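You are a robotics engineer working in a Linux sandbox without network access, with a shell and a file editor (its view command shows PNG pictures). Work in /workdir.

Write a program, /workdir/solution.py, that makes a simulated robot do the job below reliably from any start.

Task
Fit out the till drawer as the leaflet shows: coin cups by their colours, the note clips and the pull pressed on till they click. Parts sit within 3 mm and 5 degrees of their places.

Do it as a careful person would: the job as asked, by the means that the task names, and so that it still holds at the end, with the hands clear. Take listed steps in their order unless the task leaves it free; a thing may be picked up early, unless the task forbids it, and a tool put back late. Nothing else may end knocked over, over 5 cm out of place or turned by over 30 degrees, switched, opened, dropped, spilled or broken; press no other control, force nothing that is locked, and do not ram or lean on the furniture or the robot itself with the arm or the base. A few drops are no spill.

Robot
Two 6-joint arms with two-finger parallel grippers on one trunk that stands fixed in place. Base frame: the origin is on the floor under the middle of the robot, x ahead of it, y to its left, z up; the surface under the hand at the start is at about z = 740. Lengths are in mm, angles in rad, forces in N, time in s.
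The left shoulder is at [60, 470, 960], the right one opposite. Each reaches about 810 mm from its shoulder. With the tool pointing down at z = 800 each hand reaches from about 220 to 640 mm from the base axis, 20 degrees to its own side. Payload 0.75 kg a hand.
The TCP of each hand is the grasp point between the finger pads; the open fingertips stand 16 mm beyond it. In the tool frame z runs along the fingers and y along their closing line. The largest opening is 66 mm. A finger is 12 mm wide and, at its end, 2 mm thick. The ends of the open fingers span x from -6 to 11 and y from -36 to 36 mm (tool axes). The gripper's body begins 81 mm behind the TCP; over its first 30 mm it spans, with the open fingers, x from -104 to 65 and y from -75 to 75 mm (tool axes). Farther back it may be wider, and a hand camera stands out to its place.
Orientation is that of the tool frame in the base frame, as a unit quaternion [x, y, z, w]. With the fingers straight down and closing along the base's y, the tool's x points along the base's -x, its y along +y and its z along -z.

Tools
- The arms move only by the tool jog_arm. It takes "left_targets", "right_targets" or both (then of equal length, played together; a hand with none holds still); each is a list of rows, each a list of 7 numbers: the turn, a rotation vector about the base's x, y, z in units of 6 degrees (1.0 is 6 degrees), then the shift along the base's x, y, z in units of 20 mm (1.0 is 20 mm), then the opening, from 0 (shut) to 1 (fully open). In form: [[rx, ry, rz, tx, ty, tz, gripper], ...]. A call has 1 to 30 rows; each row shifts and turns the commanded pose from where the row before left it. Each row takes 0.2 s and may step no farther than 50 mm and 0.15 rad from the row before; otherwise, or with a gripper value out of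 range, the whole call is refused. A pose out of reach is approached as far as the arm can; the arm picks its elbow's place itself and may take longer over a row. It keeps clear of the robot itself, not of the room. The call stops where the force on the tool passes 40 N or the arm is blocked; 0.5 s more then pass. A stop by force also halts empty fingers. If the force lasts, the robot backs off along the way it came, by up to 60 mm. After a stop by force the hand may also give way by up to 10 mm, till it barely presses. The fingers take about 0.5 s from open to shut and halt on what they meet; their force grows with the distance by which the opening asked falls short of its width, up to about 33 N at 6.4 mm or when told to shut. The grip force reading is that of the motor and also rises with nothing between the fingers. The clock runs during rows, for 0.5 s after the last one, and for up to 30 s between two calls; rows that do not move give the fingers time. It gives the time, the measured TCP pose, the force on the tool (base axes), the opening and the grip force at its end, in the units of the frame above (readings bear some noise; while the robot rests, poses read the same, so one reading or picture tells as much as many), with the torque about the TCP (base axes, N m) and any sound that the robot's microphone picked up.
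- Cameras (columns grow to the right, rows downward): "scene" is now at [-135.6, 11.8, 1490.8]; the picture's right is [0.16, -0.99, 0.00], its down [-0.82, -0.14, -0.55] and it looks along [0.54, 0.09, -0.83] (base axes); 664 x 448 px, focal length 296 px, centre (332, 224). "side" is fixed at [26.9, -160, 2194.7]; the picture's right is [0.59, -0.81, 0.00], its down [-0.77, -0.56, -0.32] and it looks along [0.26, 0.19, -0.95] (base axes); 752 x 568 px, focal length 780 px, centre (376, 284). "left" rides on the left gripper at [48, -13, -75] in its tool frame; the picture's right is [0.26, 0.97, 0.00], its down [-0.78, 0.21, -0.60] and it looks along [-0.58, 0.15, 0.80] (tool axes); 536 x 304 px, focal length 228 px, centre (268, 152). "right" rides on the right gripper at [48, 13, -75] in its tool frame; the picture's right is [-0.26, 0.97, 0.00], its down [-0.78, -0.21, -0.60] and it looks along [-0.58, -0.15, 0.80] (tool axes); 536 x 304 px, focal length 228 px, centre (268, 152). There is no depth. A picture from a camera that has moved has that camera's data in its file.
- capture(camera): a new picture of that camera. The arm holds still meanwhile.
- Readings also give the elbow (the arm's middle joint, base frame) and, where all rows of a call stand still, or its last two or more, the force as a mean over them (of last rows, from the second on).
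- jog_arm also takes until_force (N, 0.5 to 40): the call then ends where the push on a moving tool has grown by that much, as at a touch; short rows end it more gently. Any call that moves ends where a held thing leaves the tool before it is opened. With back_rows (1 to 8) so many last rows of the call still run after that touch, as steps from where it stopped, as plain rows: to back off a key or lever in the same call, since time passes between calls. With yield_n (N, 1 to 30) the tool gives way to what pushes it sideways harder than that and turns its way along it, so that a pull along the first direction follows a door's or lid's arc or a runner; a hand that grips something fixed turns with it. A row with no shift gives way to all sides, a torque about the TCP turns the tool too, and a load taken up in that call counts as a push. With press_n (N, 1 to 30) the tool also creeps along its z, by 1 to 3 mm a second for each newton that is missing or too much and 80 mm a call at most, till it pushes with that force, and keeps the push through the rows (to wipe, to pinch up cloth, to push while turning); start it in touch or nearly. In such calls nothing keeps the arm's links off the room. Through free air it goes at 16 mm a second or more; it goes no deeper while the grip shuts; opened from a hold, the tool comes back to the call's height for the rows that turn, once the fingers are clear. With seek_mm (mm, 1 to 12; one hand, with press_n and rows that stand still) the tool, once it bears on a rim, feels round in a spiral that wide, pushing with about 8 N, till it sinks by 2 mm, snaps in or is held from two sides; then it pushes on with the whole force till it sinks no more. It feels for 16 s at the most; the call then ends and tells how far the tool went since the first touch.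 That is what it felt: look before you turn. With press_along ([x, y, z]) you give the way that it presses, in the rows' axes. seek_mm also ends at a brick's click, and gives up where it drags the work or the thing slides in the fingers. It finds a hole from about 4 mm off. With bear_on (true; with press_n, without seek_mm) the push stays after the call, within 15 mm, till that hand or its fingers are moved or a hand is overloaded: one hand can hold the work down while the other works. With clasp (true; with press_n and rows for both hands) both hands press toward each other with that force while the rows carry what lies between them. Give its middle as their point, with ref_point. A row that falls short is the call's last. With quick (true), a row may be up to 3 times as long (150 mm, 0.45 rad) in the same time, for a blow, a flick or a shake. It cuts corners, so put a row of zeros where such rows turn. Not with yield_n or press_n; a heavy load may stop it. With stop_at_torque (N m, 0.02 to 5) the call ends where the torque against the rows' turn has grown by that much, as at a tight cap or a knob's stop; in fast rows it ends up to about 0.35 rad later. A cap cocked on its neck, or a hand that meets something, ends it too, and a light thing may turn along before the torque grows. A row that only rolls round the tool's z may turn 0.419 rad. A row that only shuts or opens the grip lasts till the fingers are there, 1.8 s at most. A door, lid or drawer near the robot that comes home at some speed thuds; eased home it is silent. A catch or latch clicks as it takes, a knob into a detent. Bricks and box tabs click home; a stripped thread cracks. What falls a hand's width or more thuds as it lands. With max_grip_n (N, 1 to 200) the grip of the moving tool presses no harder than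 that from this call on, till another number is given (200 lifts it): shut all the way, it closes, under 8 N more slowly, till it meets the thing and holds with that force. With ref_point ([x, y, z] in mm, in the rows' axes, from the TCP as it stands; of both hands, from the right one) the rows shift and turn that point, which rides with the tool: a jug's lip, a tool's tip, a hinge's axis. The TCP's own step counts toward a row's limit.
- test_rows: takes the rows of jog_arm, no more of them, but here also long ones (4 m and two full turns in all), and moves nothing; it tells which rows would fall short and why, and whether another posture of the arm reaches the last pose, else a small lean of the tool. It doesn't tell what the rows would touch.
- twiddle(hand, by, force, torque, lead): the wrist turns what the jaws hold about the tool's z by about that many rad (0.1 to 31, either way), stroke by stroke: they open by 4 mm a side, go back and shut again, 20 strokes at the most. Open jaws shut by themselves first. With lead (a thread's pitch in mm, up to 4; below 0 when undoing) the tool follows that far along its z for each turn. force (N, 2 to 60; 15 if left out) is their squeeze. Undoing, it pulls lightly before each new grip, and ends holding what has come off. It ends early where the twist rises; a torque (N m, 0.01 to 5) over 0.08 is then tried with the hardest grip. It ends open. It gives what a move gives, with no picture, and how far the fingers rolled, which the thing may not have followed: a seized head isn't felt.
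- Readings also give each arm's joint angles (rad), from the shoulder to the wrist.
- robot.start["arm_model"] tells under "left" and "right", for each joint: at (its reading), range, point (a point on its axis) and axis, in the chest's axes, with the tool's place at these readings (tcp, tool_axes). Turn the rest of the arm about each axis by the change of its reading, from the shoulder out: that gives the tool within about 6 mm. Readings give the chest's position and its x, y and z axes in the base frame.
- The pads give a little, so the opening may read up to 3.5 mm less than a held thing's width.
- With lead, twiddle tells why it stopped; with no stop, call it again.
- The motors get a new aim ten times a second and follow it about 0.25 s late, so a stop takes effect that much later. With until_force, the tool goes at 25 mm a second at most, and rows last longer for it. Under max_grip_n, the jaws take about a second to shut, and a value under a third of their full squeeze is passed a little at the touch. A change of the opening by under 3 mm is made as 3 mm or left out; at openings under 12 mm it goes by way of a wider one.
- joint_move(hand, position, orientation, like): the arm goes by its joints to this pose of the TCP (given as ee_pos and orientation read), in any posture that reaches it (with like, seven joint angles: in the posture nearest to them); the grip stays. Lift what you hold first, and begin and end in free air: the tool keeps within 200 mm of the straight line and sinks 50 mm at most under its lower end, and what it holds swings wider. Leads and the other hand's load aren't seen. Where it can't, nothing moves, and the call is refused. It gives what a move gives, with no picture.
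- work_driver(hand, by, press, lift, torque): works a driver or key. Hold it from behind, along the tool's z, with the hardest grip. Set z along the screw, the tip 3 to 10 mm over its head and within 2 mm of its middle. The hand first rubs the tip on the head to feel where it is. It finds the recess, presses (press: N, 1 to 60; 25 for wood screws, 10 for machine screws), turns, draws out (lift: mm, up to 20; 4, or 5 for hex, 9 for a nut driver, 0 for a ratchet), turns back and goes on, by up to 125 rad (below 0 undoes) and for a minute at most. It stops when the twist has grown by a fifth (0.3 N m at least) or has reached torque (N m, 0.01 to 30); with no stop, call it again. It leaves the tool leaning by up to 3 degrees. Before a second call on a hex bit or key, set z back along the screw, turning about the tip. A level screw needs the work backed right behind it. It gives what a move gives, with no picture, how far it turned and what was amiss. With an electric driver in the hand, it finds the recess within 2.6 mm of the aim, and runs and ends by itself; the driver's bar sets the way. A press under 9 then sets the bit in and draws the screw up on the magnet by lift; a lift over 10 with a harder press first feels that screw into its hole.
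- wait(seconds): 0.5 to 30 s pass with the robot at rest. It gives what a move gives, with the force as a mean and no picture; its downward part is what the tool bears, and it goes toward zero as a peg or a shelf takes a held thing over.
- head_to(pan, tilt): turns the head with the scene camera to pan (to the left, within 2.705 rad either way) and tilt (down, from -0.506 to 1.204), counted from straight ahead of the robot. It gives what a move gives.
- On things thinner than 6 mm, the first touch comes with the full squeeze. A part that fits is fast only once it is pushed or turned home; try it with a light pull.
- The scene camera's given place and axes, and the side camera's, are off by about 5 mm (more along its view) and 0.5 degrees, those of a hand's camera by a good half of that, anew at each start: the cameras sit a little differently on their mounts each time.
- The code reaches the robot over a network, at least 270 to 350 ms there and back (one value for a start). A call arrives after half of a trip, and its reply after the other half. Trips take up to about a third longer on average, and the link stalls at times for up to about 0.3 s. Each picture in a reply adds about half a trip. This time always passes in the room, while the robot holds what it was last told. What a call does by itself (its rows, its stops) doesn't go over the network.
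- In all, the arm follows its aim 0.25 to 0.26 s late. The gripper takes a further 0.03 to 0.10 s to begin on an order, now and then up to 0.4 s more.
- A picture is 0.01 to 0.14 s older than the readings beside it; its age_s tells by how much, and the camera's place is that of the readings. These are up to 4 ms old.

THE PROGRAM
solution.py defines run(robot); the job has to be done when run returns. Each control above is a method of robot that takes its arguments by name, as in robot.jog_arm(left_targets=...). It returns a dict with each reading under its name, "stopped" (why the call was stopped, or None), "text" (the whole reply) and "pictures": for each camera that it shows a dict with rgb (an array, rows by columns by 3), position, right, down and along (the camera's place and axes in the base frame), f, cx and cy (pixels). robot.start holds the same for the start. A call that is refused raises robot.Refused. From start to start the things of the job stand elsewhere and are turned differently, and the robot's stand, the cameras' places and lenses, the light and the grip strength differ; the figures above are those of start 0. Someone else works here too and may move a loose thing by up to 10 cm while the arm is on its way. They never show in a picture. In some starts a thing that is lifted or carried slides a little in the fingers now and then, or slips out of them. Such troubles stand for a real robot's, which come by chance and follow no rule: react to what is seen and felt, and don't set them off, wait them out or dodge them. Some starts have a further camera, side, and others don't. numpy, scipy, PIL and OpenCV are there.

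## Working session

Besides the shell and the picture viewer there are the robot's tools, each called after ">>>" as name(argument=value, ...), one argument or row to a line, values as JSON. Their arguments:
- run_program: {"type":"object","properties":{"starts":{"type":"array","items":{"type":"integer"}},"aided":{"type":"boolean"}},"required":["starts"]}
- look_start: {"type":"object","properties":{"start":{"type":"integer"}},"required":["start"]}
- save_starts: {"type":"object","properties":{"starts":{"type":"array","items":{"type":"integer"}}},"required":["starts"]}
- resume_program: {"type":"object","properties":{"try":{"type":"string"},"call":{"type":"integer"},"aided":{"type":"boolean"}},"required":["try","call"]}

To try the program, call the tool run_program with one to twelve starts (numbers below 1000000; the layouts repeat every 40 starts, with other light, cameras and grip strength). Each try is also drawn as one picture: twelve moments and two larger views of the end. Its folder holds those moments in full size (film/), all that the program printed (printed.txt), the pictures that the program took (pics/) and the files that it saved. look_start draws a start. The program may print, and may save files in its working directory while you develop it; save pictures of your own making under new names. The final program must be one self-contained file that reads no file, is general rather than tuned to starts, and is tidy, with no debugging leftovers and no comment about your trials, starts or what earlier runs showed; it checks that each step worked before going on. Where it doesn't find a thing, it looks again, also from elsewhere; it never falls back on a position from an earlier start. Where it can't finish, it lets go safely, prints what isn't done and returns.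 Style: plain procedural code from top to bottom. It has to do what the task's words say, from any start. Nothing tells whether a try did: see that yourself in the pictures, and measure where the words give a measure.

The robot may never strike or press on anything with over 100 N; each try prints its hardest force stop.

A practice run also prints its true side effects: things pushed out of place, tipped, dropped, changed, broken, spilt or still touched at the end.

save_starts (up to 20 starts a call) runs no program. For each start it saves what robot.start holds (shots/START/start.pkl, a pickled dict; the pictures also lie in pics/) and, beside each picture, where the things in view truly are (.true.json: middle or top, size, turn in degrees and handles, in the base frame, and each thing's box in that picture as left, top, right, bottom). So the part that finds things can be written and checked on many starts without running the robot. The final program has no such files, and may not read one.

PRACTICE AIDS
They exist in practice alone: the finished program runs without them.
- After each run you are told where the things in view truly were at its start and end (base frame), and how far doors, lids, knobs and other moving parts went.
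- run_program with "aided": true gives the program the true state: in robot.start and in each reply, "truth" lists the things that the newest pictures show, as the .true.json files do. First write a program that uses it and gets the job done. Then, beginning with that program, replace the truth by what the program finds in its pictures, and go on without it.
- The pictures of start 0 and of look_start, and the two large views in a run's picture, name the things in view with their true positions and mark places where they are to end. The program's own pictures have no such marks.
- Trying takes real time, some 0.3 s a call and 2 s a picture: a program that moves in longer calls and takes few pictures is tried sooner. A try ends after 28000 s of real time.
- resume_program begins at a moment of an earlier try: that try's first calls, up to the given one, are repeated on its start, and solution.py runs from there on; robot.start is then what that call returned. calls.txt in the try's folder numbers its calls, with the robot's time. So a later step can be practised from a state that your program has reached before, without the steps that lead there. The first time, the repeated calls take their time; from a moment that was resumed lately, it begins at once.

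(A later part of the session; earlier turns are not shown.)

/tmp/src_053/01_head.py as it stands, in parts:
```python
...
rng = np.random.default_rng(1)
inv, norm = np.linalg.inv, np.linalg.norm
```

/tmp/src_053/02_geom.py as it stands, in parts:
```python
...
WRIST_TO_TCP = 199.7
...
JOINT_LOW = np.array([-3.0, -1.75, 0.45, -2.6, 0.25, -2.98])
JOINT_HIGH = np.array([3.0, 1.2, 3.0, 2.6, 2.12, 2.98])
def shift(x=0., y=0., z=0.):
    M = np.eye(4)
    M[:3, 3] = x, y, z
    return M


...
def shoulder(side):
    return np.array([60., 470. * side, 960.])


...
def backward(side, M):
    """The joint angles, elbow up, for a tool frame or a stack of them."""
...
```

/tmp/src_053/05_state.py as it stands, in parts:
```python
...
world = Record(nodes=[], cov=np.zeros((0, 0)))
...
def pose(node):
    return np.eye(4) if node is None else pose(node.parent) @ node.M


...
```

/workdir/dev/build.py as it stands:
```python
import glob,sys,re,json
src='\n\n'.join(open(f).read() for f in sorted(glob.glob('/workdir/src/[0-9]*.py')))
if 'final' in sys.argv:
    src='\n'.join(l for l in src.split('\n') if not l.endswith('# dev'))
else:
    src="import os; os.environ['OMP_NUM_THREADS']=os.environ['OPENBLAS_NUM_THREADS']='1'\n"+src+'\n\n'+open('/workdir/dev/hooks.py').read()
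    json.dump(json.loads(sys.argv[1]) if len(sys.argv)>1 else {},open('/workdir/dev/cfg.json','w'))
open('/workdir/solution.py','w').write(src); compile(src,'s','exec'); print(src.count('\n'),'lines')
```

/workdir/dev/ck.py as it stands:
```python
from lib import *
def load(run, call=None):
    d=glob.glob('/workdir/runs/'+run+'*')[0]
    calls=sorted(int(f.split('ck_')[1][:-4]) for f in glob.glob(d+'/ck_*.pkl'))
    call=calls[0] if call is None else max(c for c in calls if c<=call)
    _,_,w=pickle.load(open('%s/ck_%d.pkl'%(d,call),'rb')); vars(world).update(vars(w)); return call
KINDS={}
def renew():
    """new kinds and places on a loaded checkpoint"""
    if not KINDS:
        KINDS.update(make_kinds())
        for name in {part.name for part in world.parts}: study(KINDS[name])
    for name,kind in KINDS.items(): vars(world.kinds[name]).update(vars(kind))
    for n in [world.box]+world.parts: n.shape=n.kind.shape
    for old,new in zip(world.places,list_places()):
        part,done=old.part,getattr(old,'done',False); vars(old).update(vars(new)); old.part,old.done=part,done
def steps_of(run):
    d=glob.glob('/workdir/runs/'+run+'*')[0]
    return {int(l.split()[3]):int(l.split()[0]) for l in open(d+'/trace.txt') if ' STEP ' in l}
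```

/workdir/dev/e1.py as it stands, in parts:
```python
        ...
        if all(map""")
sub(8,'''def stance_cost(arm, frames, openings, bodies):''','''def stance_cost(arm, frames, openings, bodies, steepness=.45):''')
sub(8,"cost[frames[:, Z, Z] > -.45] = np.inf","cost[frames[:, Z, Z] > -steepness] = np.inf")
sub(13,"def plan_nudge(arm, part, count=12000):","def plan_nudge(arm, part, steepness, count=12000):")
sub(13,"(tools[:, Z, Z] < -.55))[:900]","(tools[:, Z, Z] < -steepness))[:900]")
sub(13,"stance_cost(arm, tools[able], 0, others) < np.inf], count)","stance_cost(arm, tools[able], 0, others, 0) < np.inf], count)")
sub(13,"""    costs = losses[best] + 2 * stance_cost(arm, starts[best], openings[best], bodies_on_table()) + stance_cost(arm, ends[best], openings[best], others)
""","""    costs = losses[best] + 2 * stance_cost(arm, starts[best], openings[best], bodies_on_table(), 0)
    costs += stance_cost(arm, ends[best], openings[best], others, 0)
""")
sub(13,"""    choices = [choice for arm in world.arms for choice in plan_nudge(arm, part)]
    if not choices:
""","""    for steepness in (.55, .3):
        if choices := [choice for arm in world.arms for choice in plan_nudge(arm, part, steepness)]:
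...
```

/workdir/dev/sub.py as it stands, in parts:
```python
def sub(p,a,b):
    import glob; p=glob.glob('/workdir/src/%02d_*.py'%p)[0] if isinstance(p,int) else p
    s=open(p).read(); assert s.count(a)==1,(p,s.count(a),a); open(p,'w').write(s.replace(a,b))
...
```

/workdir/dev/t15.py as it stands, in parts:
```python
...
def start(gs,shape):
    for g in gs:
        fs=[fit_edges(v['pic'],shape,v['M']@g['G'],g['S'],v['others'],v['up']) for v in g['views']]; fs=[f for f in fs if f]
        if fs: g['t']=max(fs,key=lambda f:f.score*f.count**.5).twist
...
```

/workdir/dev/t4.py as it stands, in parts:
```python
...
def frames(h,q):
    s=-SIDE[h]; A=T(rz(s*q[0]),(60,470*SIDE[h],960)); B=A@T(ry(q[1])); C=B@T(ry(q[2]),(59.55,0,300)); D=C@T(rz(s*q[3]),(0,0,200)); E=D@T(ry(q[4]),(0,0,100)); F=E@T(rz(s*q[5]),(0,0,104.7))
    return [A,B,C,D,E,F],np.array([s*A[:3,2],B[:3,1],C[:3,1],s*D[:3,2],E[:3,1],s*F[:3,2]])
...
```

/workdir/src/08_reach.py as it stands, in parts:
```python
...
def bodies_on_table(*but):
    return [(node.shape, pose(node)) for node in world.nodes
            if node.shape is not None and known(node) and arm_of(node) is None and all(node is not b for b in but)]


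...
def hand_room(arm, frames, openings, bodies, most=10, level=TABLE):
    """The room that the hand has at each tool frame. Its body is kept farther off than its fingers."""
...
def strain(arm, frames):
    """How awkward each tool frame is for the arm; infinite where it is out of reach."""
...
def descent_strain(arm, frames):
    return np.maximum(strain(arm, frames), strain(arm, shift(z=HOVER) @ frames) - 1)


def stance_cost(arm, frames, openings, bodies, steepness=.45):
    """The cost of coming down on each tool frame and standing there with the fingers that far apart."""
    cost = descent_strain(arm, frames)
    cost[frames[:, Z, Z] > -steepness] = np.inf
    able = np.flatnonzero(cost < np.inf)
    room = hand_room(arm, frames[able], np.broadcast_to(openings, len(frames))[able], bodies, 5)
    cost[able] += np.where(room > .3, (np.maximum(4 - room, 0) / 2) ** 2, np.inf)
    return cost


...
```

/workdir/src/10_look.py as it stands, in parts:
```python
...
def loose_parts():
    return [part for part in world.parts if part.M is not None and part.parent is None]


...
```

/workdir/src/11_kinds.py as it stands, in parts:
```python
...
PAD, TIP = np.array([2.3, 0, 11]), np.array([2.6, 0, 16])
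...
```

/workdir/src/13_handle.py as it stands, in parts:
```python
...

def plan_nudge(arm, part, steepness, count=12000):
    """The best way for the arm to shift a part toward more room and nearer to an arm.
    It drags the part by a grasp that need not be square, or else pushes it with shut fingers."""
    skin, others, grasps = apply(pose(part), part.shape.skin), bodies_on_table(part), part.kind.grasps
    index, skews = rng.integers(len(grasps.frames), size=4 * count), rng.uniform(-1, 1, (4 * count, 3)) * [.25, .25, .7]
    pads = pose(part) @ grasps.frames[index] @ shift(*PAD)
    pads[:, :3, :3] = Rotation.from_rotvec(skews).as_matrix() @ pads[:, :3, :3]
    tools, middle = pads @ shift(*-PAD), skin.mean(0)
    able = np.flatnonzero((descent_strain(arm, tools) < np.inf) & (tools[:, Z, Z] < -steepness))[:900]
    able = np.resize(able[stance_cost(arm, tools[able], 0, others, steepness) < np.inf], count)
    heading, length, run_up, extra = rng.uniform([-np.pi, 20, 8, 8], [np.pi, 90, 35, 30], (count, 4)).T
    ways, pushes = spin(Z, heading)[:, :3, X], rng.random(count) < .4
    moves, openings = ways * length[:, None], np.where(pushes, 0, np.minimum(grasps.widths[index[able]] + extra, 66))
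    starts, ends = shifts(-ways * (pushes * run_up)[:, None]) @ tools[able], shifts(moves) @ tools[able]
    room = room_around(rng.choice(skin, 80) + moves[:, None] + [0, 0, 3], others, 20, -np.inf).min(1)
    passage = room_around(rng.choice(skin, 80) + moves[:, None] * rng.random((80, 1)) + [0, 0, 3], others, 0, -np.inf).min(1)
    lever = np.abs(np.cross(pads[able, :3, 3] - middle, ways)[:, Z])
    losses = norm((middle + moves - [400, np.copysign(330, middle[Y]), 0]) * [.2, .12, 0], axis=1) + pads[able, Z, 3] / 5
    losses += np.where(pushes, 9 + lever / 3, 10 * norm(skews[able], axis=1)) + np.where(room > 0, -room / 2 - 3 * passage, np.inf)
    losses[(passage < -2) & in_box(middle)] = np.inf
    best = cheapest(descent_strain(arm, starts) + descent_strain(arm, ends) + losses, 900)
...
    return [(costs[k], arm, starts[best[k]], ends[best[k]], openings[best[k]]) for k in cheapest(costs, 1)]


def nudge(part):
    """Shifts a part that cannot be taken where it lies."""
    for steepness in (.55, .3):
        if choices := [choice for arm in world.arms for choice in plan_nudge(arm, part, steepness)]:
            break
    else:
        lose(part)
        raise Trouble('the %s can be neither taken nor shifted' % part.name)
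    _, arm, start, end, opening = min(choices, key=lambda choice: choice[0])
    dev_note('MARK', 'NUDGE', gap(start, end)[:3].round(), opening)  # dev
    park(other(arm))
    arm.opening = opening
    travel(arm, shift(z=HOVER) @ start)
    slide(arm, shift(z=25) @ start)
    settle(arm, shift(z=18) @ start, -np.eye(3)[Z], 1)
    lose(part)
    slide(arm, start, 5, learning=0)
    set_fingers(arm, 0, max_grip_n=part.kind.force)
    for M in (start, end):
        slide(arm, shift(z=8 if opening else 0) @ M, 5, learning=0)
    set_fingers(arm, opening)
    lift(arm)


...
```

```bash
cd /workdir/dev && cat > t96.py <<'E'
from ck import *
load('054_start185',1046)
part=[p for p in loose_parts() if p.name=='note clip'][0]; arm=world.arms[0]; count=48000
grasps=part.kind.grasps; others=bodies_on_table(part)
index, skews = rng.integers(len(grasps.frames), size=4 * count), rng.uniform(-1, 1, (4 * count, 3)) * [.25, .25, .7]
pads = pose(part) @ grasps.frames[index] @ shift(*PAD)
pads[:, :3, :3] = Rotation.from_rotvec(skews).as_matrix() @ pads[:, :3, :3]
tools=pads @ shift(*-PAD)
reach = norm(tools[..., :3, 3] - WRIST_TO_TCP * tools[..., :3, Z] - shoulder(arm.side), axis=-1)
for st in (.55,.45,.35,.3,.2):
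    m=tools[:,Z,Z]<-st; s=strain(arm,tools[m]); d=descent_strain(arm,tools[m])
    ok=tools[m][d<np.inf]
    print(st,reach[m].min().round(),(reach[m]<591).sum(),(s<np.inf).sum(),(d<np.inf).sum(), hand_room(arm,ok,0,others,5).max(initial=-99) )
E
python3 t96.py; cat ../src/09_move.py | sed -n 118,212p
```

```text
0.55 584.0 53 0 0 -99.0
0.45 576.0 281 0 0 -99.0
0.35 572.0 524 0 0 -99.0
0.3 571.0 676 0 0 -99.0
0.2 571.0 1459 0 0 -99.0
def paced(side, path, pace):
    """Cuts a path into rows of about that many mm, with a gentle start and end."""
    frames = forward(side, path.T)
    done = np.cumsum([0] + [max(norm(twist[:3]), 300 * norm(twist[3:]), 1e-6) for twist in map(gap, frames, frames[1:])])
    steps = np.r_[.5, np.ones(int(done[-1] / pace)), .5]
    return np.transpose([np.interp(np.cumsum(steps) / steps.sum() * done[-1], done, q) for q in path.T])


def between(start, goal, count=12):
    twist, shares = gap(start, goal), np.linspace(0, 1, count)[:, None]
    frames = np.tile(start, (count, 1, 1))
    frames[:, :3, :3] = Rotation.from_rotvec(shares * twist[3:]).as_matrix() @ start[:3, :3]
    frames[:, :3, 3] += shares * twist[:3]
    return frames


def wanted(arm):
    """The tool frame that was last asked for; in free air, the one that was reached."""
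    return forward(arm.side, arm.want + arm.offset + arm.slack)


def slide(arm, M, pace=12, **options):
    """Leads the tool straight to a frame."""
    path = backward(arm.side, between(wanted(arm), M))
    if np.abs(np.diff(path, axis=0)).max() > .4:
        raise Trouble('the wrist would have to turn over')
    jog(arm, paced(arm.side, np.clip(path, JOINT_LOW - .1, JOINT_HIGH + .1), pace), **options)


def settle(arm, M, way, learning):
    """Draws back and comes to a tool frame along a direction, so that each joint has taken up its friction."""
    if norm(gap(arm.M, M) * [1, 1, 1, 150, 150, 150]) > 80:
        raise Trouble('the hand is too far from where it should be')
    q = backward(arm.side, M)
    back = backward(arm.side, shift(*-14 * way) @ M) - q
    back = np.copysign(np.maximum(np.abs(back), [.012, .022, .018, .016, .016, .02]), back)
    jog(arm, q + np.outer([1, *np.linspace(1, 0, 8)], back), learning)


def lift(arm, height=HOVER):
    slide(arm, shift(z=height) @ arm.M, 15)


def keeps_over_table(arm, path):
    """Whether a held part comes no nearer to the table's edge on the way than it has to."""
    inside = over_table((forward(arm.side, path.T) @ arm.held.M)[:, :3, 3]) if arm.held else [np.inf]
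    return min(inside) > min(inside[0], inside[-1], 100) - 8


def route(arm, goal):
    """A path of the joints that keeps clear of everything."""
    start = backward(arm.side, arm.M)
    ends = arm_room(arm, np.array([start, goal]))
    for attempt in range(60):
        stops = [start, goal]
        if attempt:
            rise = shift(*rng.normal(size=2) * 2 * attempt, rng.uniform(15, 40 + 12 * min(attempt, 16)))
            first, last = (backward(arm.side, rise @ forward(arm.side, q)) for q in stops)
            middle = (first + last) / 2 + rng.normal(size=6) * min(.015 * attempt, .5)
            stops[1:1] = np.clip([first, middle, last], np.maximum(JOINT_LOW, [-9, -9, .65, -9, -9, -9]), JOINT_HIGH)
        path = np.vstack([np.linspace(a, b, 10) for a, b in zip(stops, stops[1:])])
        probes = paced(arm.side, path, 25)
        ahead = 25 * np.arange(len(probes))
        needed = np.minimum(20, np.minimum(ends[0] + .1 * ahead, ends[1] + .1 * ahead[::-1]) - 2)
        if (attempt > 30 or keeps_over_table(arm, path)) and (arm_room(arm, probes) > needed).all():
            return path
    raise Trouble('no clear way for the %s arm' % arm.name)


def joint_move(arm, M):
    """After this, the aim that the motors follow is known."""
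    aim, before = backward(arm.side, M), arm.q
    try:
        take_readings(world.robot.joint_move(hand=arm.name, position=M[:3, 3].tolist(), like=np.insert(aim, 2, 0).tolist(),
                                             orientation=Rotation.from_matrix(M[:3, :3]).as_quat().tolist()))
    except world.robot.Refused:
        return
    arm.aim, arm.want, arm.way, arm.synced = aim, arm.q, np.clip((arm.q - before) / .005, -1, 1), True
    arm.sag = arm.aim - arm.q - FRICTION * arm.way


def travel(arm, M):
    if not arm.synced:
        joint_move(arm, shift(z=8) @ forward(arm.side, arm.q))
    jog(arm, paced(arm.side, route(arm, backward(arm.side, M)), 32 if arm.held else 42))


def parking(arm):
    return shift(330, 560 * arm.side, 1000) @ spin(Z, 30 * DEG * arm.side) @ spin(Y, np.pi)


def park(arm):
    if not arm.parked:
        travel(arm, parking(arm))
        arm.parked = True
```

```bash
cd /workdir/dev && cat >> t96.py <<'E'
m=(tools[:,Z,Z]<-.3)&(reach<591)
q=backward(arm.side,tools[m])-arm.offset
print(JOINT_LOW,JOINT_HIGH); print(q.min(0),q.max(0)); print(((q<JOINT_LOW)|(q>JOINT_HIGH)).mean(0)); print(arm.offset)
r=hand_room(arm,tools[m],0,others,5); print((r>.3).sum(), reach[m][r>.3].min(), q[r>.3][reach[m][r>.3].argmin()])
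E
python3 t96.py; sed -n 40,93p ../src/02_geom.py; python3 - <<'E'
import pickle
s=pickle.load(open('/workdir/shots/0/start.pkl','rb')) if __import__('os').path.exists('/workdir/shots/0/start.pkl') else None
if s: print([j['range'] for j in s['arm_model']['left']['joints']] if 'joints' in s['arm_model']['left'] else s['arm_model']['left'])
E
```

```text
0.55 584.0 53 0 0 -99.0
0.45 576.0 281 0 0 -99.0
0.35 572.0 524 0 0 -99.0
0.3 571.0 676 0 0 -99.0
0.2 571.0 1459 0 0 -99.0
[-3.   -1.75  0.45 -2.6   0.25 -2.98] [3.   1.2  3.   2.6  2.12 2.98]
[ 0.16  1.26  0.65 -3.14  0.03 -3.14] [0.46 1.4  0.88 3.12 0.51 3.06]
[0.   1.   0.   0.12 0.38 0.03]
[ 0.    0.   -0.01  0.01 -0.01  0.06]
5 587.6024646561553 [0.31 1.28 0.69 0.17 0.22 0.09]


def gap(A, B):
    """The shift and the turn that lead from frame A to frame B, in the base's axes."""
    return np.r_[B[:3, 3] - A[:3, 3], Rotation.from_matrix(B[:3, :3] @ A[:3, :3].T).as_rotvec()]


def adjoint(M):
    R = M[:3, :3]
    return np.block([[R, np.cross(M[:3, 3], R.T).T], [np.zeros((3, 3)), R]])


def apply(M, points):
    return points @ np.swapaxes(M[..., :3, :3], -1, -2) + (M[..., None, :3, 3] if M.ndim > 2 else M[:3, 3])


def unit(v):
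    return v / (norm(v, axis=-1, keepdims=True) + 1e-12)


def shoulder(side):
    return np.array([60., 470. * side, 960.])


def joint_frames(side, q):
    """The frames after each of the six joints, and the tool's."""
    frames = [shift(*shoulder(side))]
    for (offset, axis), angle in zip(LINKS, q):
        frames.append(frames[-1] @ shift(*offset) @ spin(axis, -side * angle if axis == Z else angle))
    return frames[1:] + [frames[-1] @ shift(z=WRIST_TO_TCP)]


def forward(side, q):
    return joint_frames(side, q)[-1]


def joint_twists(side, q, about=(0, 0, 0)):
    """The 6 x 6 matrix that takes small joint motions to the tool's twist about a point."""
    frames = joint_frames(side, q)
    axes = np.array([M[:3, axis] * (-side if axis == Z else 1) for M, (_, axis) in zip(frames, LINKS)])
    return np.vstack([np.cross([M[:3, 3] - about for M in frames[:6]], axes).T, axes.T])


def backward(side, M):
    """The joint angles, elbow up, for a tool frame or a stack of them."""
    wrist = M[..., :3, 3] - WRIST_TO_TCP * M[..., :3, 2] - shoulder(side)
    upper, fore, crank = np.hypot(59.55, 300), 300, np.arctan2(59.55, 300)
    bend = np.arccos(np.clip(((wrist ** 2).sum(-1) - upper ** 2 - fore ** 2) / (2 * upper * fore), -1, 1))
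    heading = np.arctan2(wrist[..., Y], wrist[..., X])
    lift = (np.arctan2(norm(wrist[..., :2], axis=-1), wrist[..., Z]) - crank
            - np.arctan2(fore * np.sin(bend), upper + fore * np.cos(bend)))
    W = spin(Y, -lift - bend - crank) @ spin(Z, -heading) @ M
    return np.stack([-side * heading, lift, bend + crank, -side * np.arctan2(W[..., 1, 2], W[..., 0, 2]),
                     np.arccos(np.clip(W[..., 2, 2], -1, 1)), -side * np.arctan2(W[..., 2, 1], -W[..., 2, 0])], -1)
{'at': [0.44698, 0.10647, 0.0, 1.47027, -0.00052, 1.58773, 0.44331], 'range': [[-3.05433, 3.05433], [-1.81514, 1.22173], [0.0, 0.0], [0.03491, 3.10669], [-3.05433, 3.05433], [-1.8326, 2.19911], [-3.05433, 3.05433]], 'point': [[60.0, 470.0, -48.0], [60.0, 470.0, 0.0], [60.0, 470.0, 0.0], [142.1, 430.6, 292.0], [322.5, 344.2, 290.8], [412.6, 300.9, 290.2], [410.5, 302.0, 185.5]], 'axis': [[0.0, 0.0, -1.0], [0.4323, 0.9017, 0.0], [0.0, 0.0, 0.0], [0.4323, 0.9017, 0.0], [-0.9017, 0.4323, 0.0059], [0.4323, 0.9017, 0.0005], [0.0204, -0.0103, 0.9997]], 'slides': [False, False, False, False, False, False, False], 'tcp': [408.6, 303.0, 90.5], 'tool_axes': [[-0.9998, 0.0029, 0.0196], [0.0031, 0.9999, 0.0102], [-0.0196, 0.0103, -0.9998]]}
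```

```bash
cd /workdir/dev && cat > e3.py <<'E'
from sub import *
sub(8,'''def stance_cost(arm, frames, openings, bodies, steepness=.45):''','''def stance_cost(arm, frames, openings, bodies):''')
sub(8,"cost[frames[:, Z, Z] > -steepness] = np.inf","cost[frames[:, Z, Z] > -.45] = np.inf")
sub(13,"def plan_nudge(arm, part, steepness, count=12000):","def plan_nudge(arm, part, count=12000):")
sub(13,"(tools[:, Z, Z] < -steepness))[:900]","(tools[:, Z, Z] < -.55))[:900]")
sub(13,"stance_cost(arm, tools[able], 0, others, steepness) < np.inf], count)","stance_cost(arm, tools[able], 0, others) < np.inf], count)")
sub(13,"""    costs = losses[best] + 2 * stance_cost(arm, starts[best], openings[best], bodies_on_table(), steepness)
    costs += stance_cost(arm, ends[best], openings[best], others, steepness)
""","""    costs = losses[best] + 2 * stance_cost(arm, starts[best], openings[best], bodies_on_table()) + stance_cost(arm, ends[best], openings[best], others)
""")
sub(13,"""    for steepness in (.55, .3):
        if choices := [choice for arm in world.arms for choice in plan_nudge(arm, part, steepness)]:
            break
    else:
""","""    choices = [choice for arm in world.arms for choice in plan_nudge(arm, part)]
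    if not choices:
""")
E
python3 e3.py; grep -n "note clip" ../runs/054_start185/trace.txt | grep -i "detect\|gone\|TROUBLE\|closed\|RESULT" | cut -c1-160 | head -40; cat ../src/15_seat.py
```

```text
65:38 86   detect note clip 0.74 [687. 195. 750.] True
67:38 86   detect note clip 0.63 [540. 225. 767.] True
69:38 86   detect note clip 0.62 [603. 162. 750.] True
121:51 114   detect note clip 0.67 [478. 432. 750.] True
150:59 130   gone note clip
173:63 140   detect note clip 0.71 [780. 222. 750.] True
2129:938 1968 closed left note clip 16.4 15.7
2203:962 2016 RESULT note clip True True [-0.3   0.   -0.19] [1.1  0.29 0.81]
2227:970 2029 closed left note clip 2.7 1.7
2239:980 2048 closed right note clip 20.0 18.8
2309:1003 2101 RESULT note clip True True [ 0.19 -0.08 -0.24] [0.34 0.32 0.61]
2329:1013 2123 closed left note clip 2.7 1.7
2338:1023 2143 closed right note clip 16.4 15.4
2417:1046 2196 RESULT note clip True True [ 0.09 -0.78 -1.02] [ 0.4  -0.69 -0.71]
2435:1046 2196 TROUBLE no way to take a note clip and get it to its place
2437:1050 2206 TROUBLE the note clip can be neither taken nor shifted
2446:1055 2224   detect note clip 0.75 [779. 220. 750.] True
2450:1057 2230 TROUBLE no way to take a note clip and get it to its place
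2452:1059 2234 TROUBLE the note clip can be neither taken nor shifted
2458:1064 2248   detect note clip 0.75 [779. 220. 750.] True
2462:1066 2254 TROUBLE no way to take a note clip and get it to its place
2464:1068 2261 TROUBLE the note clip can be neither taken nor shifted
2474:1073 2277   detect note clip 0.74 [781. 219. 750.] True
2487:1080 2299 TROUBLE no way to take a note clip and get it to its place
2489:1083 2306 TROUBLE the note clip can be neither taken nor shifted
2495:1088 2322   detect note clip 0.74 [779. 218. 750.] True
2499:1090 2328 TROUBLE no way to take a note clip and get it to its place
2501:1093 2333 TROUBLE the note clip can be neither taken nor shifted
2508:1098 2350   detect note clip 0.76 [780. 219. 750.] True
2512:1100 2353 TROUBLE no way to take a note clip and get it to its place
2514:1102 2356 TROUBLE the note clip can be neither taken nor shifted
2521:1107 2371   detect note clip 0.74 [780. 219. 750.] True
2525:1109 2376 TROUBLE no way to take a note clip and get it to its place
2527:1111 2381 TROUBLE the note clip can be neither taken nor shifted
2533:1116 2396   detect note clip 0.76 [781. 219. 750.] True
2537:1118 2402 TROUBLE no way to take a note clip and get it to its place
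2539:1120 2404 TROUBLE the note clip can be neither taken nor shifted
2545:1125 2419   detect note clip 0.75 [782. 218. 750.] True
2549:1127 2424 TROUBLE no way to take a note clip and get it to its place
2551:1130 2427 TROUBLE the note clip can be neither taken nor shifted
# ---------------------------------------------------------------- seating a part

# Where a part does not go in, the aim is moved by so many mm across its way.
SIDE_STEPS = 1.6 * np.array([(0, 0), (0, 0), (0, 1), (0, -1), (1, 0), (-1, 0)])


def way_in(place):
    return pose(world.box)[:3, :3] @ place.way


def on_the_way(place, short):
    """Where the part is to be, counted from its place, when it is that far short of it."""
    return place.aim - short * place.way - max(short - place.bend, 0) * place.wall / 4


def aim_doubt(part, place):
    """How unsure the part's place is against the box; along the way in, that counts less."""
    return corner_doubt(part, relation(part, world.box)[1], (np.eye(3) - .45 * np.outer(place.way, place.way)) @ place.M[:3, :3])


def misfit(part, place):
    """The frame, in the box's axes at the place, by which the part is off it."""
    frames = inv(shift(*place.M[:3, 3])) @ inv(pose(world.box)) @ pose(part) @ part.kind.alike
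    frames[:, :3, :3] = frames[:, :3, :3] @ place.M[:3, :3].T
    return frames[np.trace(frames, 0, 1, 2).argmax()]


def miss(part, place):
    """How far the part's corners are from where they belong, in the box's axes."""
    corners = part.shape.corners.reshape(-1, 3) @ place.M[:3, :3].T
    return apply(misfit(part, place), corners) - corners


def height(part, place):
    """How far the part's proudest corner still has to go."""
    return -(miss(part, place) @ place.way).min()


def astray(part, place):
    """How far the part's worst corner is out of line with its way in."""
    off = miss(part, place)
    return np.abs((off - on_the_way(place, -(off @ place.way).mean())) * (1 - np.abs(place.way))).max()


def is_adrift(part, place):
    """Whether the first cup of a pair stands so far off its wall that the second has no room."""
    return place.mate is None and miss(part, place).mean(0) @ place.wall < -1.3


def watch(arm):
    """Looks at the held part with its own hand's camera, and with the other hand's if that has come to watch."""
    see_box(arm.camera, arm.held)
    if not other(arm).parked and other(arm).opening:
        look(other(arm).camera, arm.held)
        check_box()


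def measure(arm, place, afresh):
    """Looks from more places, till it is well known how the held part lies over the box."""
    part, way = arm.held, way_in(place)
    watch(arm)
    for n in range(3):
        dev_note('doubt', aim_doubt(part, place))  # dev
        if aim_doubt(part, place) < .65 and part.seen and world.box.seen and (n or not afresh):
            break
        arm.sweep = [way * (place.kind.entry + 12), way * -30]
        try:
            inspect(part, world.box)
        finally:
            arm.sweep = ()
        check_box()


def tool_for(part, place, short):
    """The tool frame that puts the held part that far short of its place."""
    frames = pose(world.box) @ shift(*on_the_way(place, short)) @ place.M @ part.kind.alike
    return frames[np.einsum('nij,ij->n', frames[:, :3, :3], pose(part)[:3, :3]).argmax()] @ inv(part.M)


def line_up(arm, place):
    """Brings the held part in line with its place, just short of it."""
    for n in range(7):
        settle(arm, tool_for(arm.held, place, place.kind.entry + 3), way_in(place), max(1 / (n + 1), .3))
        watch(arm) if n < 2 else see_box(arm.camera)
        dev_note('aim', miss(arm.held, place).min(0), miss(arm.held, place).max(0))  # dev
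        if astray(arm.held, place) < .7 + .2 * n:
            break
    dev_truth('before')  # dev


def is_past(arm, place, level):
    """Whether the held part, which has been in touch with its place, has gone in beyond that level."""
    part = arm.held
    loosen(part, spread_of((1, 0, 1), (0, 2, 0)), arm.M @ shift(*PAD))
    loosen(world.box, spread_of((1, 1 + 3 * place.way[Y], 0), (0, 0, .3)), pose(world.box))
    dev_note('pressed', height(part, place), DEV.last.get(arm.name + '_wrist_force'))  # dev
    watch(arm)
    dev_note('height', miss(part, place).min(0), miss(part, place).max(0))  # dev
    dev_truth('pressed')  # dev
    return height(part, place) < level or clicked(place)


def is_guided(arm, place):
    return is_past(arm, place, place.kind.guided)


def clicked(place):
    return place.kind.snaps and world.clicks > place.clicks


def weave(arm, place, level, ways):
    """Goes a little past a level, slowly and weaving by three twists, so that each end of the part finds its way."""
    part, steps, goal = arm.held, np.arange(56), pose(world.box) @ shift(*place.M[:3, 3])
    waves = np.minimum(1, steps[::-1, None] / 6) * np.sin(np.outer(steps, [1.05, .65, .4]))
    frames = between(tool_for(part, place, level + 2), tool_for(part, place, level - 6), len(steps))
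    jog(arm, backward(arm.side, goal @ [frame_of(twist) for twist in waves @ ways] @ inv(goal) @ frames), 0)
    slide(arm, tool_for(part, place, level - 9), 2.5, learning=0)


def interlock(arm, place):
    """Weaves where the part meets the dividers or its notch, wider each time, till it goes on."""
    level, ways = place.kind.crossing
    past = height(arm.held, place) < level - 2.5 or clicked(place)
    for width in (2.5, 3.5, 4.5):
        if not past:
            slide(arm, tool_for(arm.held, place, level + 4), 3, learning=0)
            weave(arm, place, level, width * np.array(ways))
            past = is_past(arm, place, level - 2.5)
    return past


def squeeze(arm, place):
    """The hands press toward each other, harder each time, till the held part clicks."""
    way = way_in(place)
    for force in range(12, 37, 4):
        if arm.held and not clicked(place):
            dev_note('MARK', 'P%d' % force)  # dev
            try:
                send(shove(arm, force * (way - [0, 0, .12])), shove(other(arm), force * (-.9 * way - [0, 0, .18])))
            except Trouble as trouble:
                complain(trouble)


def press_against_hand(arm, place):
    """Presses the held part home while the other hand holds the box. A part that does not click is drawn back out."""
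    helper, part = other(arm), arm.held
    costs = holding_costs(helper, *bodies_of(arm))
    if costs.min() == np.inf:
        return False
    try:
        grip_box(helper, back_wall_grasps()[0][costs.argmin()], 10)
        squeeze(arm, place)
    except Trouble as trouble:
        complain(trouble)
    if arm.held and not clicked(place):
        slide(arm, shift(*-16 * way_in(place)) @ arm.M, 4, learning=0)
    release_box([helper] * (helper.opening < 66))
    if not arm.held:
        raise Trouble('the %s is lost' % part.name)
    return is_guided(arm, place) and clicked(place)


def insert(arm, place, again):
    """Takes the lined-up part in. One that is caught at its entry would turn in the fingers, and so is not pressed."""
    kind, way, place.clicks = place.kind, way_in(place), world.clicks
    sideways, turn = np.eye(3, 6)[place.way == 0], np.r_[0, 0, 0, place.way] / kind.shape.radius
    for level in (kind.entry, kind.entry - 5):
        weave(arm, place, level, np.vstack([sideways * (1.2 + .5 * again), turn * again]))
        guided = is_guided(arm, place)
        if guided or height(arm.held, place) > kind.entry - 3:
            break
    if not guided or kind.crossing and not interlock(arm, place):
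        return False
    if place.wall.any():
        slide(arm, tool_for(arm.held, place, 9), 3, learning=0)
        slide(arm, tool_for(arm.held, place, 2), 3, learning=0)
        return is_past(arm, place, 12)
    if not kind.push:
        return not kind.snaps or clicked(place) or press_against_hand(arm, place)
    press(arm, way, 12, kind.entry)
    guided = is_guided(arm, place)
    if guided and kind.snaps and not clicked(place):
        press(arm, way, kind.push, 10)
        dev_note('pushed', DEV.last.get(arm.name + '_wrist_force'))  # dev
    press(arm, way, 1, 0)
    return guided


def expect_in(place, part, proud):
    """Takes the part to be in the place, and to stand out of it by up to that much."""
    place.part = part
    home = pose(world.box) @ shift(*place.M[:3, 3]) @ inv(misfit(part, place)) @ shift(*-place.M[:3, 3]) @ inv(pose(world.box)) @ pose(part)
    put(part, world.box, shift(*-proud / 2 * way_in(place)) @ home, *seated_spread(place, max(proud / 2, 1)))


def leave_in(arm, place):
    """Lets go of the part in its place, and looks at it from above."""
    part = arm.held
    let_go(arm, 5)
    expect_in(place, part, max(height(part, place), 0) if part.kind.push else 3)
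    lift(arm, 12)
    lift(arm, HOVER - 12)
    set_fingers(arm, 66)
    see_box(arm.camera, part)


def comes_free(arm, step):
    """Shifts the held part away from the box. If it sticks, so that the box comes along, both are put back."""
    start = arm.M
    slide(arm, shift(*step) @ start, 8, learning=0)
    if look(arm.camera) is not False or not other(arm).parked and look(other(arm).camera):
        learn_sag(arm, 1)
        return True
    dev_note('MARK', 'STUCK')  # dev
    slide(arm, start, 6, learning=0)
    loosen(world.box, *leeway(world.box))
    return False


def draw_out(arm, place):
    """Takes the held part back out of its place. False if it sticks there."""
    part, entry = arm.held, place.kind.entry
    for _ in range(3):
        if not comes_free(arm, -way_in(place) * (entry + 12 + (miss(part, place) @ place.way).max())):
            break
        is_guided(arm, place)
        if (miss(part, place) @ place.way).max() < -entry - 2:
            return True
    return False


def join_front():
    """From now on the front counts as a piece of the box, so that its edges and holes tell where the box is."""
    place = next(place for place in world.places if place.kind.name == 'front')
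    offset = np.r_[np.clip(place.part.M[X, 3], -1.2, 1.2), place.M[1:3, 3]]
    world.box.shape, place.part.M = joined(world.box.kind.shape, place.kind.shape, offset), shift(*offset)
    world.places[-1].beyond = offset * [1, 0, 0]


def seat(arm, place, turn):
    """Brings the held part over its place and tries till it goes in. If it does not, it is set down to be taken anew."""
    part, entry = arm.held, place.kind.entry
    if place.way[Y]:
        join_front()
    park(other(arm))
    travel(arm, shift(z=max(HOVER + (entry + 14) * place.way[Z], 15)) @ goal_of(place, entry + 14) @ turn @ inv(part.M))
    check_held(arm)
    for attempt, step in enumerate(SIDE_STEPS):
        place.aim = place.beyond + step @ np.eye(3)[place.way == 0]
        slide(arm, tool_for(part, place, entry + 12), 8)
        measure(arm, place, attempt)
        line_up(arm, place)
        if attempt and direct_costs(arm, place).min() == np.inf:
            break
        if insert(arm, place, attempt > 0) or not draw_out(arm, place):
            return leave_in(arm, place)
        part.leads = np.minimum(part.leads, 2 if part.kind.holder else 8)
        if place.mate:
            place.mate.done, place.mate.part.seen = False, None
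            raise Trouble('the %s does not go in beside its mate' % part.name)
    complain('the %s does not go in' % part.name)
    lift(arm)
    put_away(arm)


def point_at(spots):
    """Brings shut fingertips over the highest spot in the box that they can get at; a spot is a point and a turn.
    Gives the arm and its tool frame at that spot, in the box's axes."""
    leans = [spin(Z, turn) @ spin(X, a) @ spin(Y, np.pi + b) @ shift(*-TIP)
             for turn in (0, np.pi) for a in np.linspace(-.8, .8, 9) for b in np.linspace(-.8, .8, 9)]
    choices = []
    for point, yaw in spots:
        frames = shift(*point) @ spin(Z, yaw) @ leans
        for arm in world.arms:
            costs = stance_cost(arm, shift(z=5) @ pose(world.box) @ frames, 0, bodies_on_table()) - point[Z]
            choices.append((costs.min() + arm.parked, arm, frames[costs.argmin()]))
    cost, arm, frame = min(choices, key=lambda choice: choice[0])
    if cost == np.inf:
        return None, None
    park(other(arm))
    travel(arm, shift(z=max(40, 70 - apply(frame, TIP)[Z])) @ pose(world.box) @ frame)
    see_box(arm.camera)
    set_fingers(arm, 0)
    return arm, frame


def look_back(arm, place):
    """Lifts the fingertips off the part in its place, and looks at it."""
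    lift(arm)
    set_fingers(arm, 66)
    expect_in(place, place.part, max(height(place.part, place), 0))
    see_box(arm.camera, place.part)


def poke(place, force):
    """Presses with shut fingertips where the part stands proudest."""
    part = place.part
    M = shift(*place.M[:3, 3]) @ misfit(part, place) @ place.M @ shift(*-place.M[:3, :3].T @ place.M[:3, 3])
    arm, frame = point_at([(apply(M, np.array(point)), yaw + twist_of(place.M)[5]) for point, yaw in part.kind.pokes])
    if arm is None:
        raise Trouble('the %s cannot be pressed' % part.name)
    slide(arm, shift(z=6) @ pose(world.box) @ frame)
    settle(arm, shift(z=4) @ pose(world.box) @ frame, place.way, 1)
    way = bearing(arm, place.way) if part.kind.snaps else place.way
    press(arm, way, force, height(part, place) + 20)
    dev_note('pushed', DEV.last.get(arm.name + '_wrist_force'))  # dev
    press(arm, way, 1, 0)
    look_back(arm, place)


def close_up(place):
    """Pushes a cup against its wall with shut fingertips; low down, so that it does not tip. False where they have no room."""
    drift = -miss(place.part, place).mean(0) @ place.wall
    face = place.M[:3, 3] - (16 + drift) * place.wall - [0, 0, 11]
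    arm, frame = point_at([(face - 9.5 * place.wall, 0), (face - 5.5 * place.wall, np.pi / 2)])
    if arm is None:
        return False
    dev_note('MARK', 'CLOSE%.1f' % drift)  # dev
    slide(arm, shift(z=36) @ pose(world.box) @ frame)
    settle(arm, shift(z=34) @ pose(world.box) @ frame, place.way, 1)
    for ahead in (0, drift + 8, 0):
        slide(arm, shift(z=5) @ pose(world.box) @ shift(*ahead * place.wall) @ frame, 3, learning=0)
    look_back(arm, place)
    return True


def pinch(place):
    """Squeezes the pull against the front."""
    grasps = np.array([shift(x, FRONT_SLOT - 12, FLOOR + 26) @ spin(Y, np.pi + lean) @ spin(Z, turn) @ shift(*-PAD)
                       for x in (-13, 13) for lean in (-.5, -.25, 0, .25, .5) for turn in (0, np.pi)])
    costs = np.array([stance_cost(arm, pose(world.box) @ grasps, 50, bodies_on_table()) for arm in world.arms])
    if costs.min() == np.inf:
        raise Trouble('the pull cannot be pressed')
    side, index = np.unravel_index((costs + rng.random(costs.shape)).argmin(), costs.shape)
    arm = world.arms[side]
    park(other(arm))
    grip_box(arm, grasps[index], 37)
    send(standing(arm, 4))
    release_box([arm])
    expect_in(place, place.part, 0)
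    see_box(arm.camera, place.part)


def finish(place):
    """Checks the part in its place and presses it home where it is not. False if it has to come out again."""
    part = place.part
    for n in range(4):
        if not clicked(place) and (not part.seen or is_adrift(part, place) or height(part, place) > 1.8 + 2 * part.kind.snaps):
            loosen(part, *seated_spread(place, 2))
            seen = any([inspect(part), inspect(part)])
            check_box()
            if not seen:
                lose(part)
                break
        dev_note('RESULT', part.name, part.seen, clicked(place), miss(part, place).min(0), miss(part, place).max(0))  # dev
        dev_truth('after')  # dev
        askew = np.ptp(miss(part, place) @ place.way) > min(20, part.shape.radius / 3)
        if CFG.get('close') and n == 0 and place.wall.any() and not place.mate and close_up(place): continue  # dev
        if is_adrift(part, place) and not askew and n < 3 and close_up(place):
            continue
        if not clicked(place) and (askew or is_adrift(part, place) or n == 3 and height(part, place) > 2.7):
            put(part, None, pose(part), spread_of(1.5, 1))
            break
        if clicked(place) or not part.kind.snaps and height(part, place) < 1.8 + .4 * n:
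            return True
        if n == 3:
            print('No click was heard, but the %s is fully down after three more presses.' % part.name)
            return True
        if place.way[Y]:
            pinch(place)
        else:
            poke(place, max(part.kind.push, 6) + 2 + 2 * n)
    place.part = None
    return False
```

```bash
cd /workdir && python3 dev/build.py '{"limit":800,"fails":1,"drop":0.03}' && grep -n "drop" dev/hooks.py
```

```text
2842 lines
72:real_travel = travel; DEV.dropped = set()
74:    if arm.held and id(arm.held) not in DEV.dropped and np.random.random() < CFG.get('drop', 0) * (1 + 5 * (arm.held.name == 'pull')) and arm.synced:
75:        DEV.dropped.add(id(arm.held))
```

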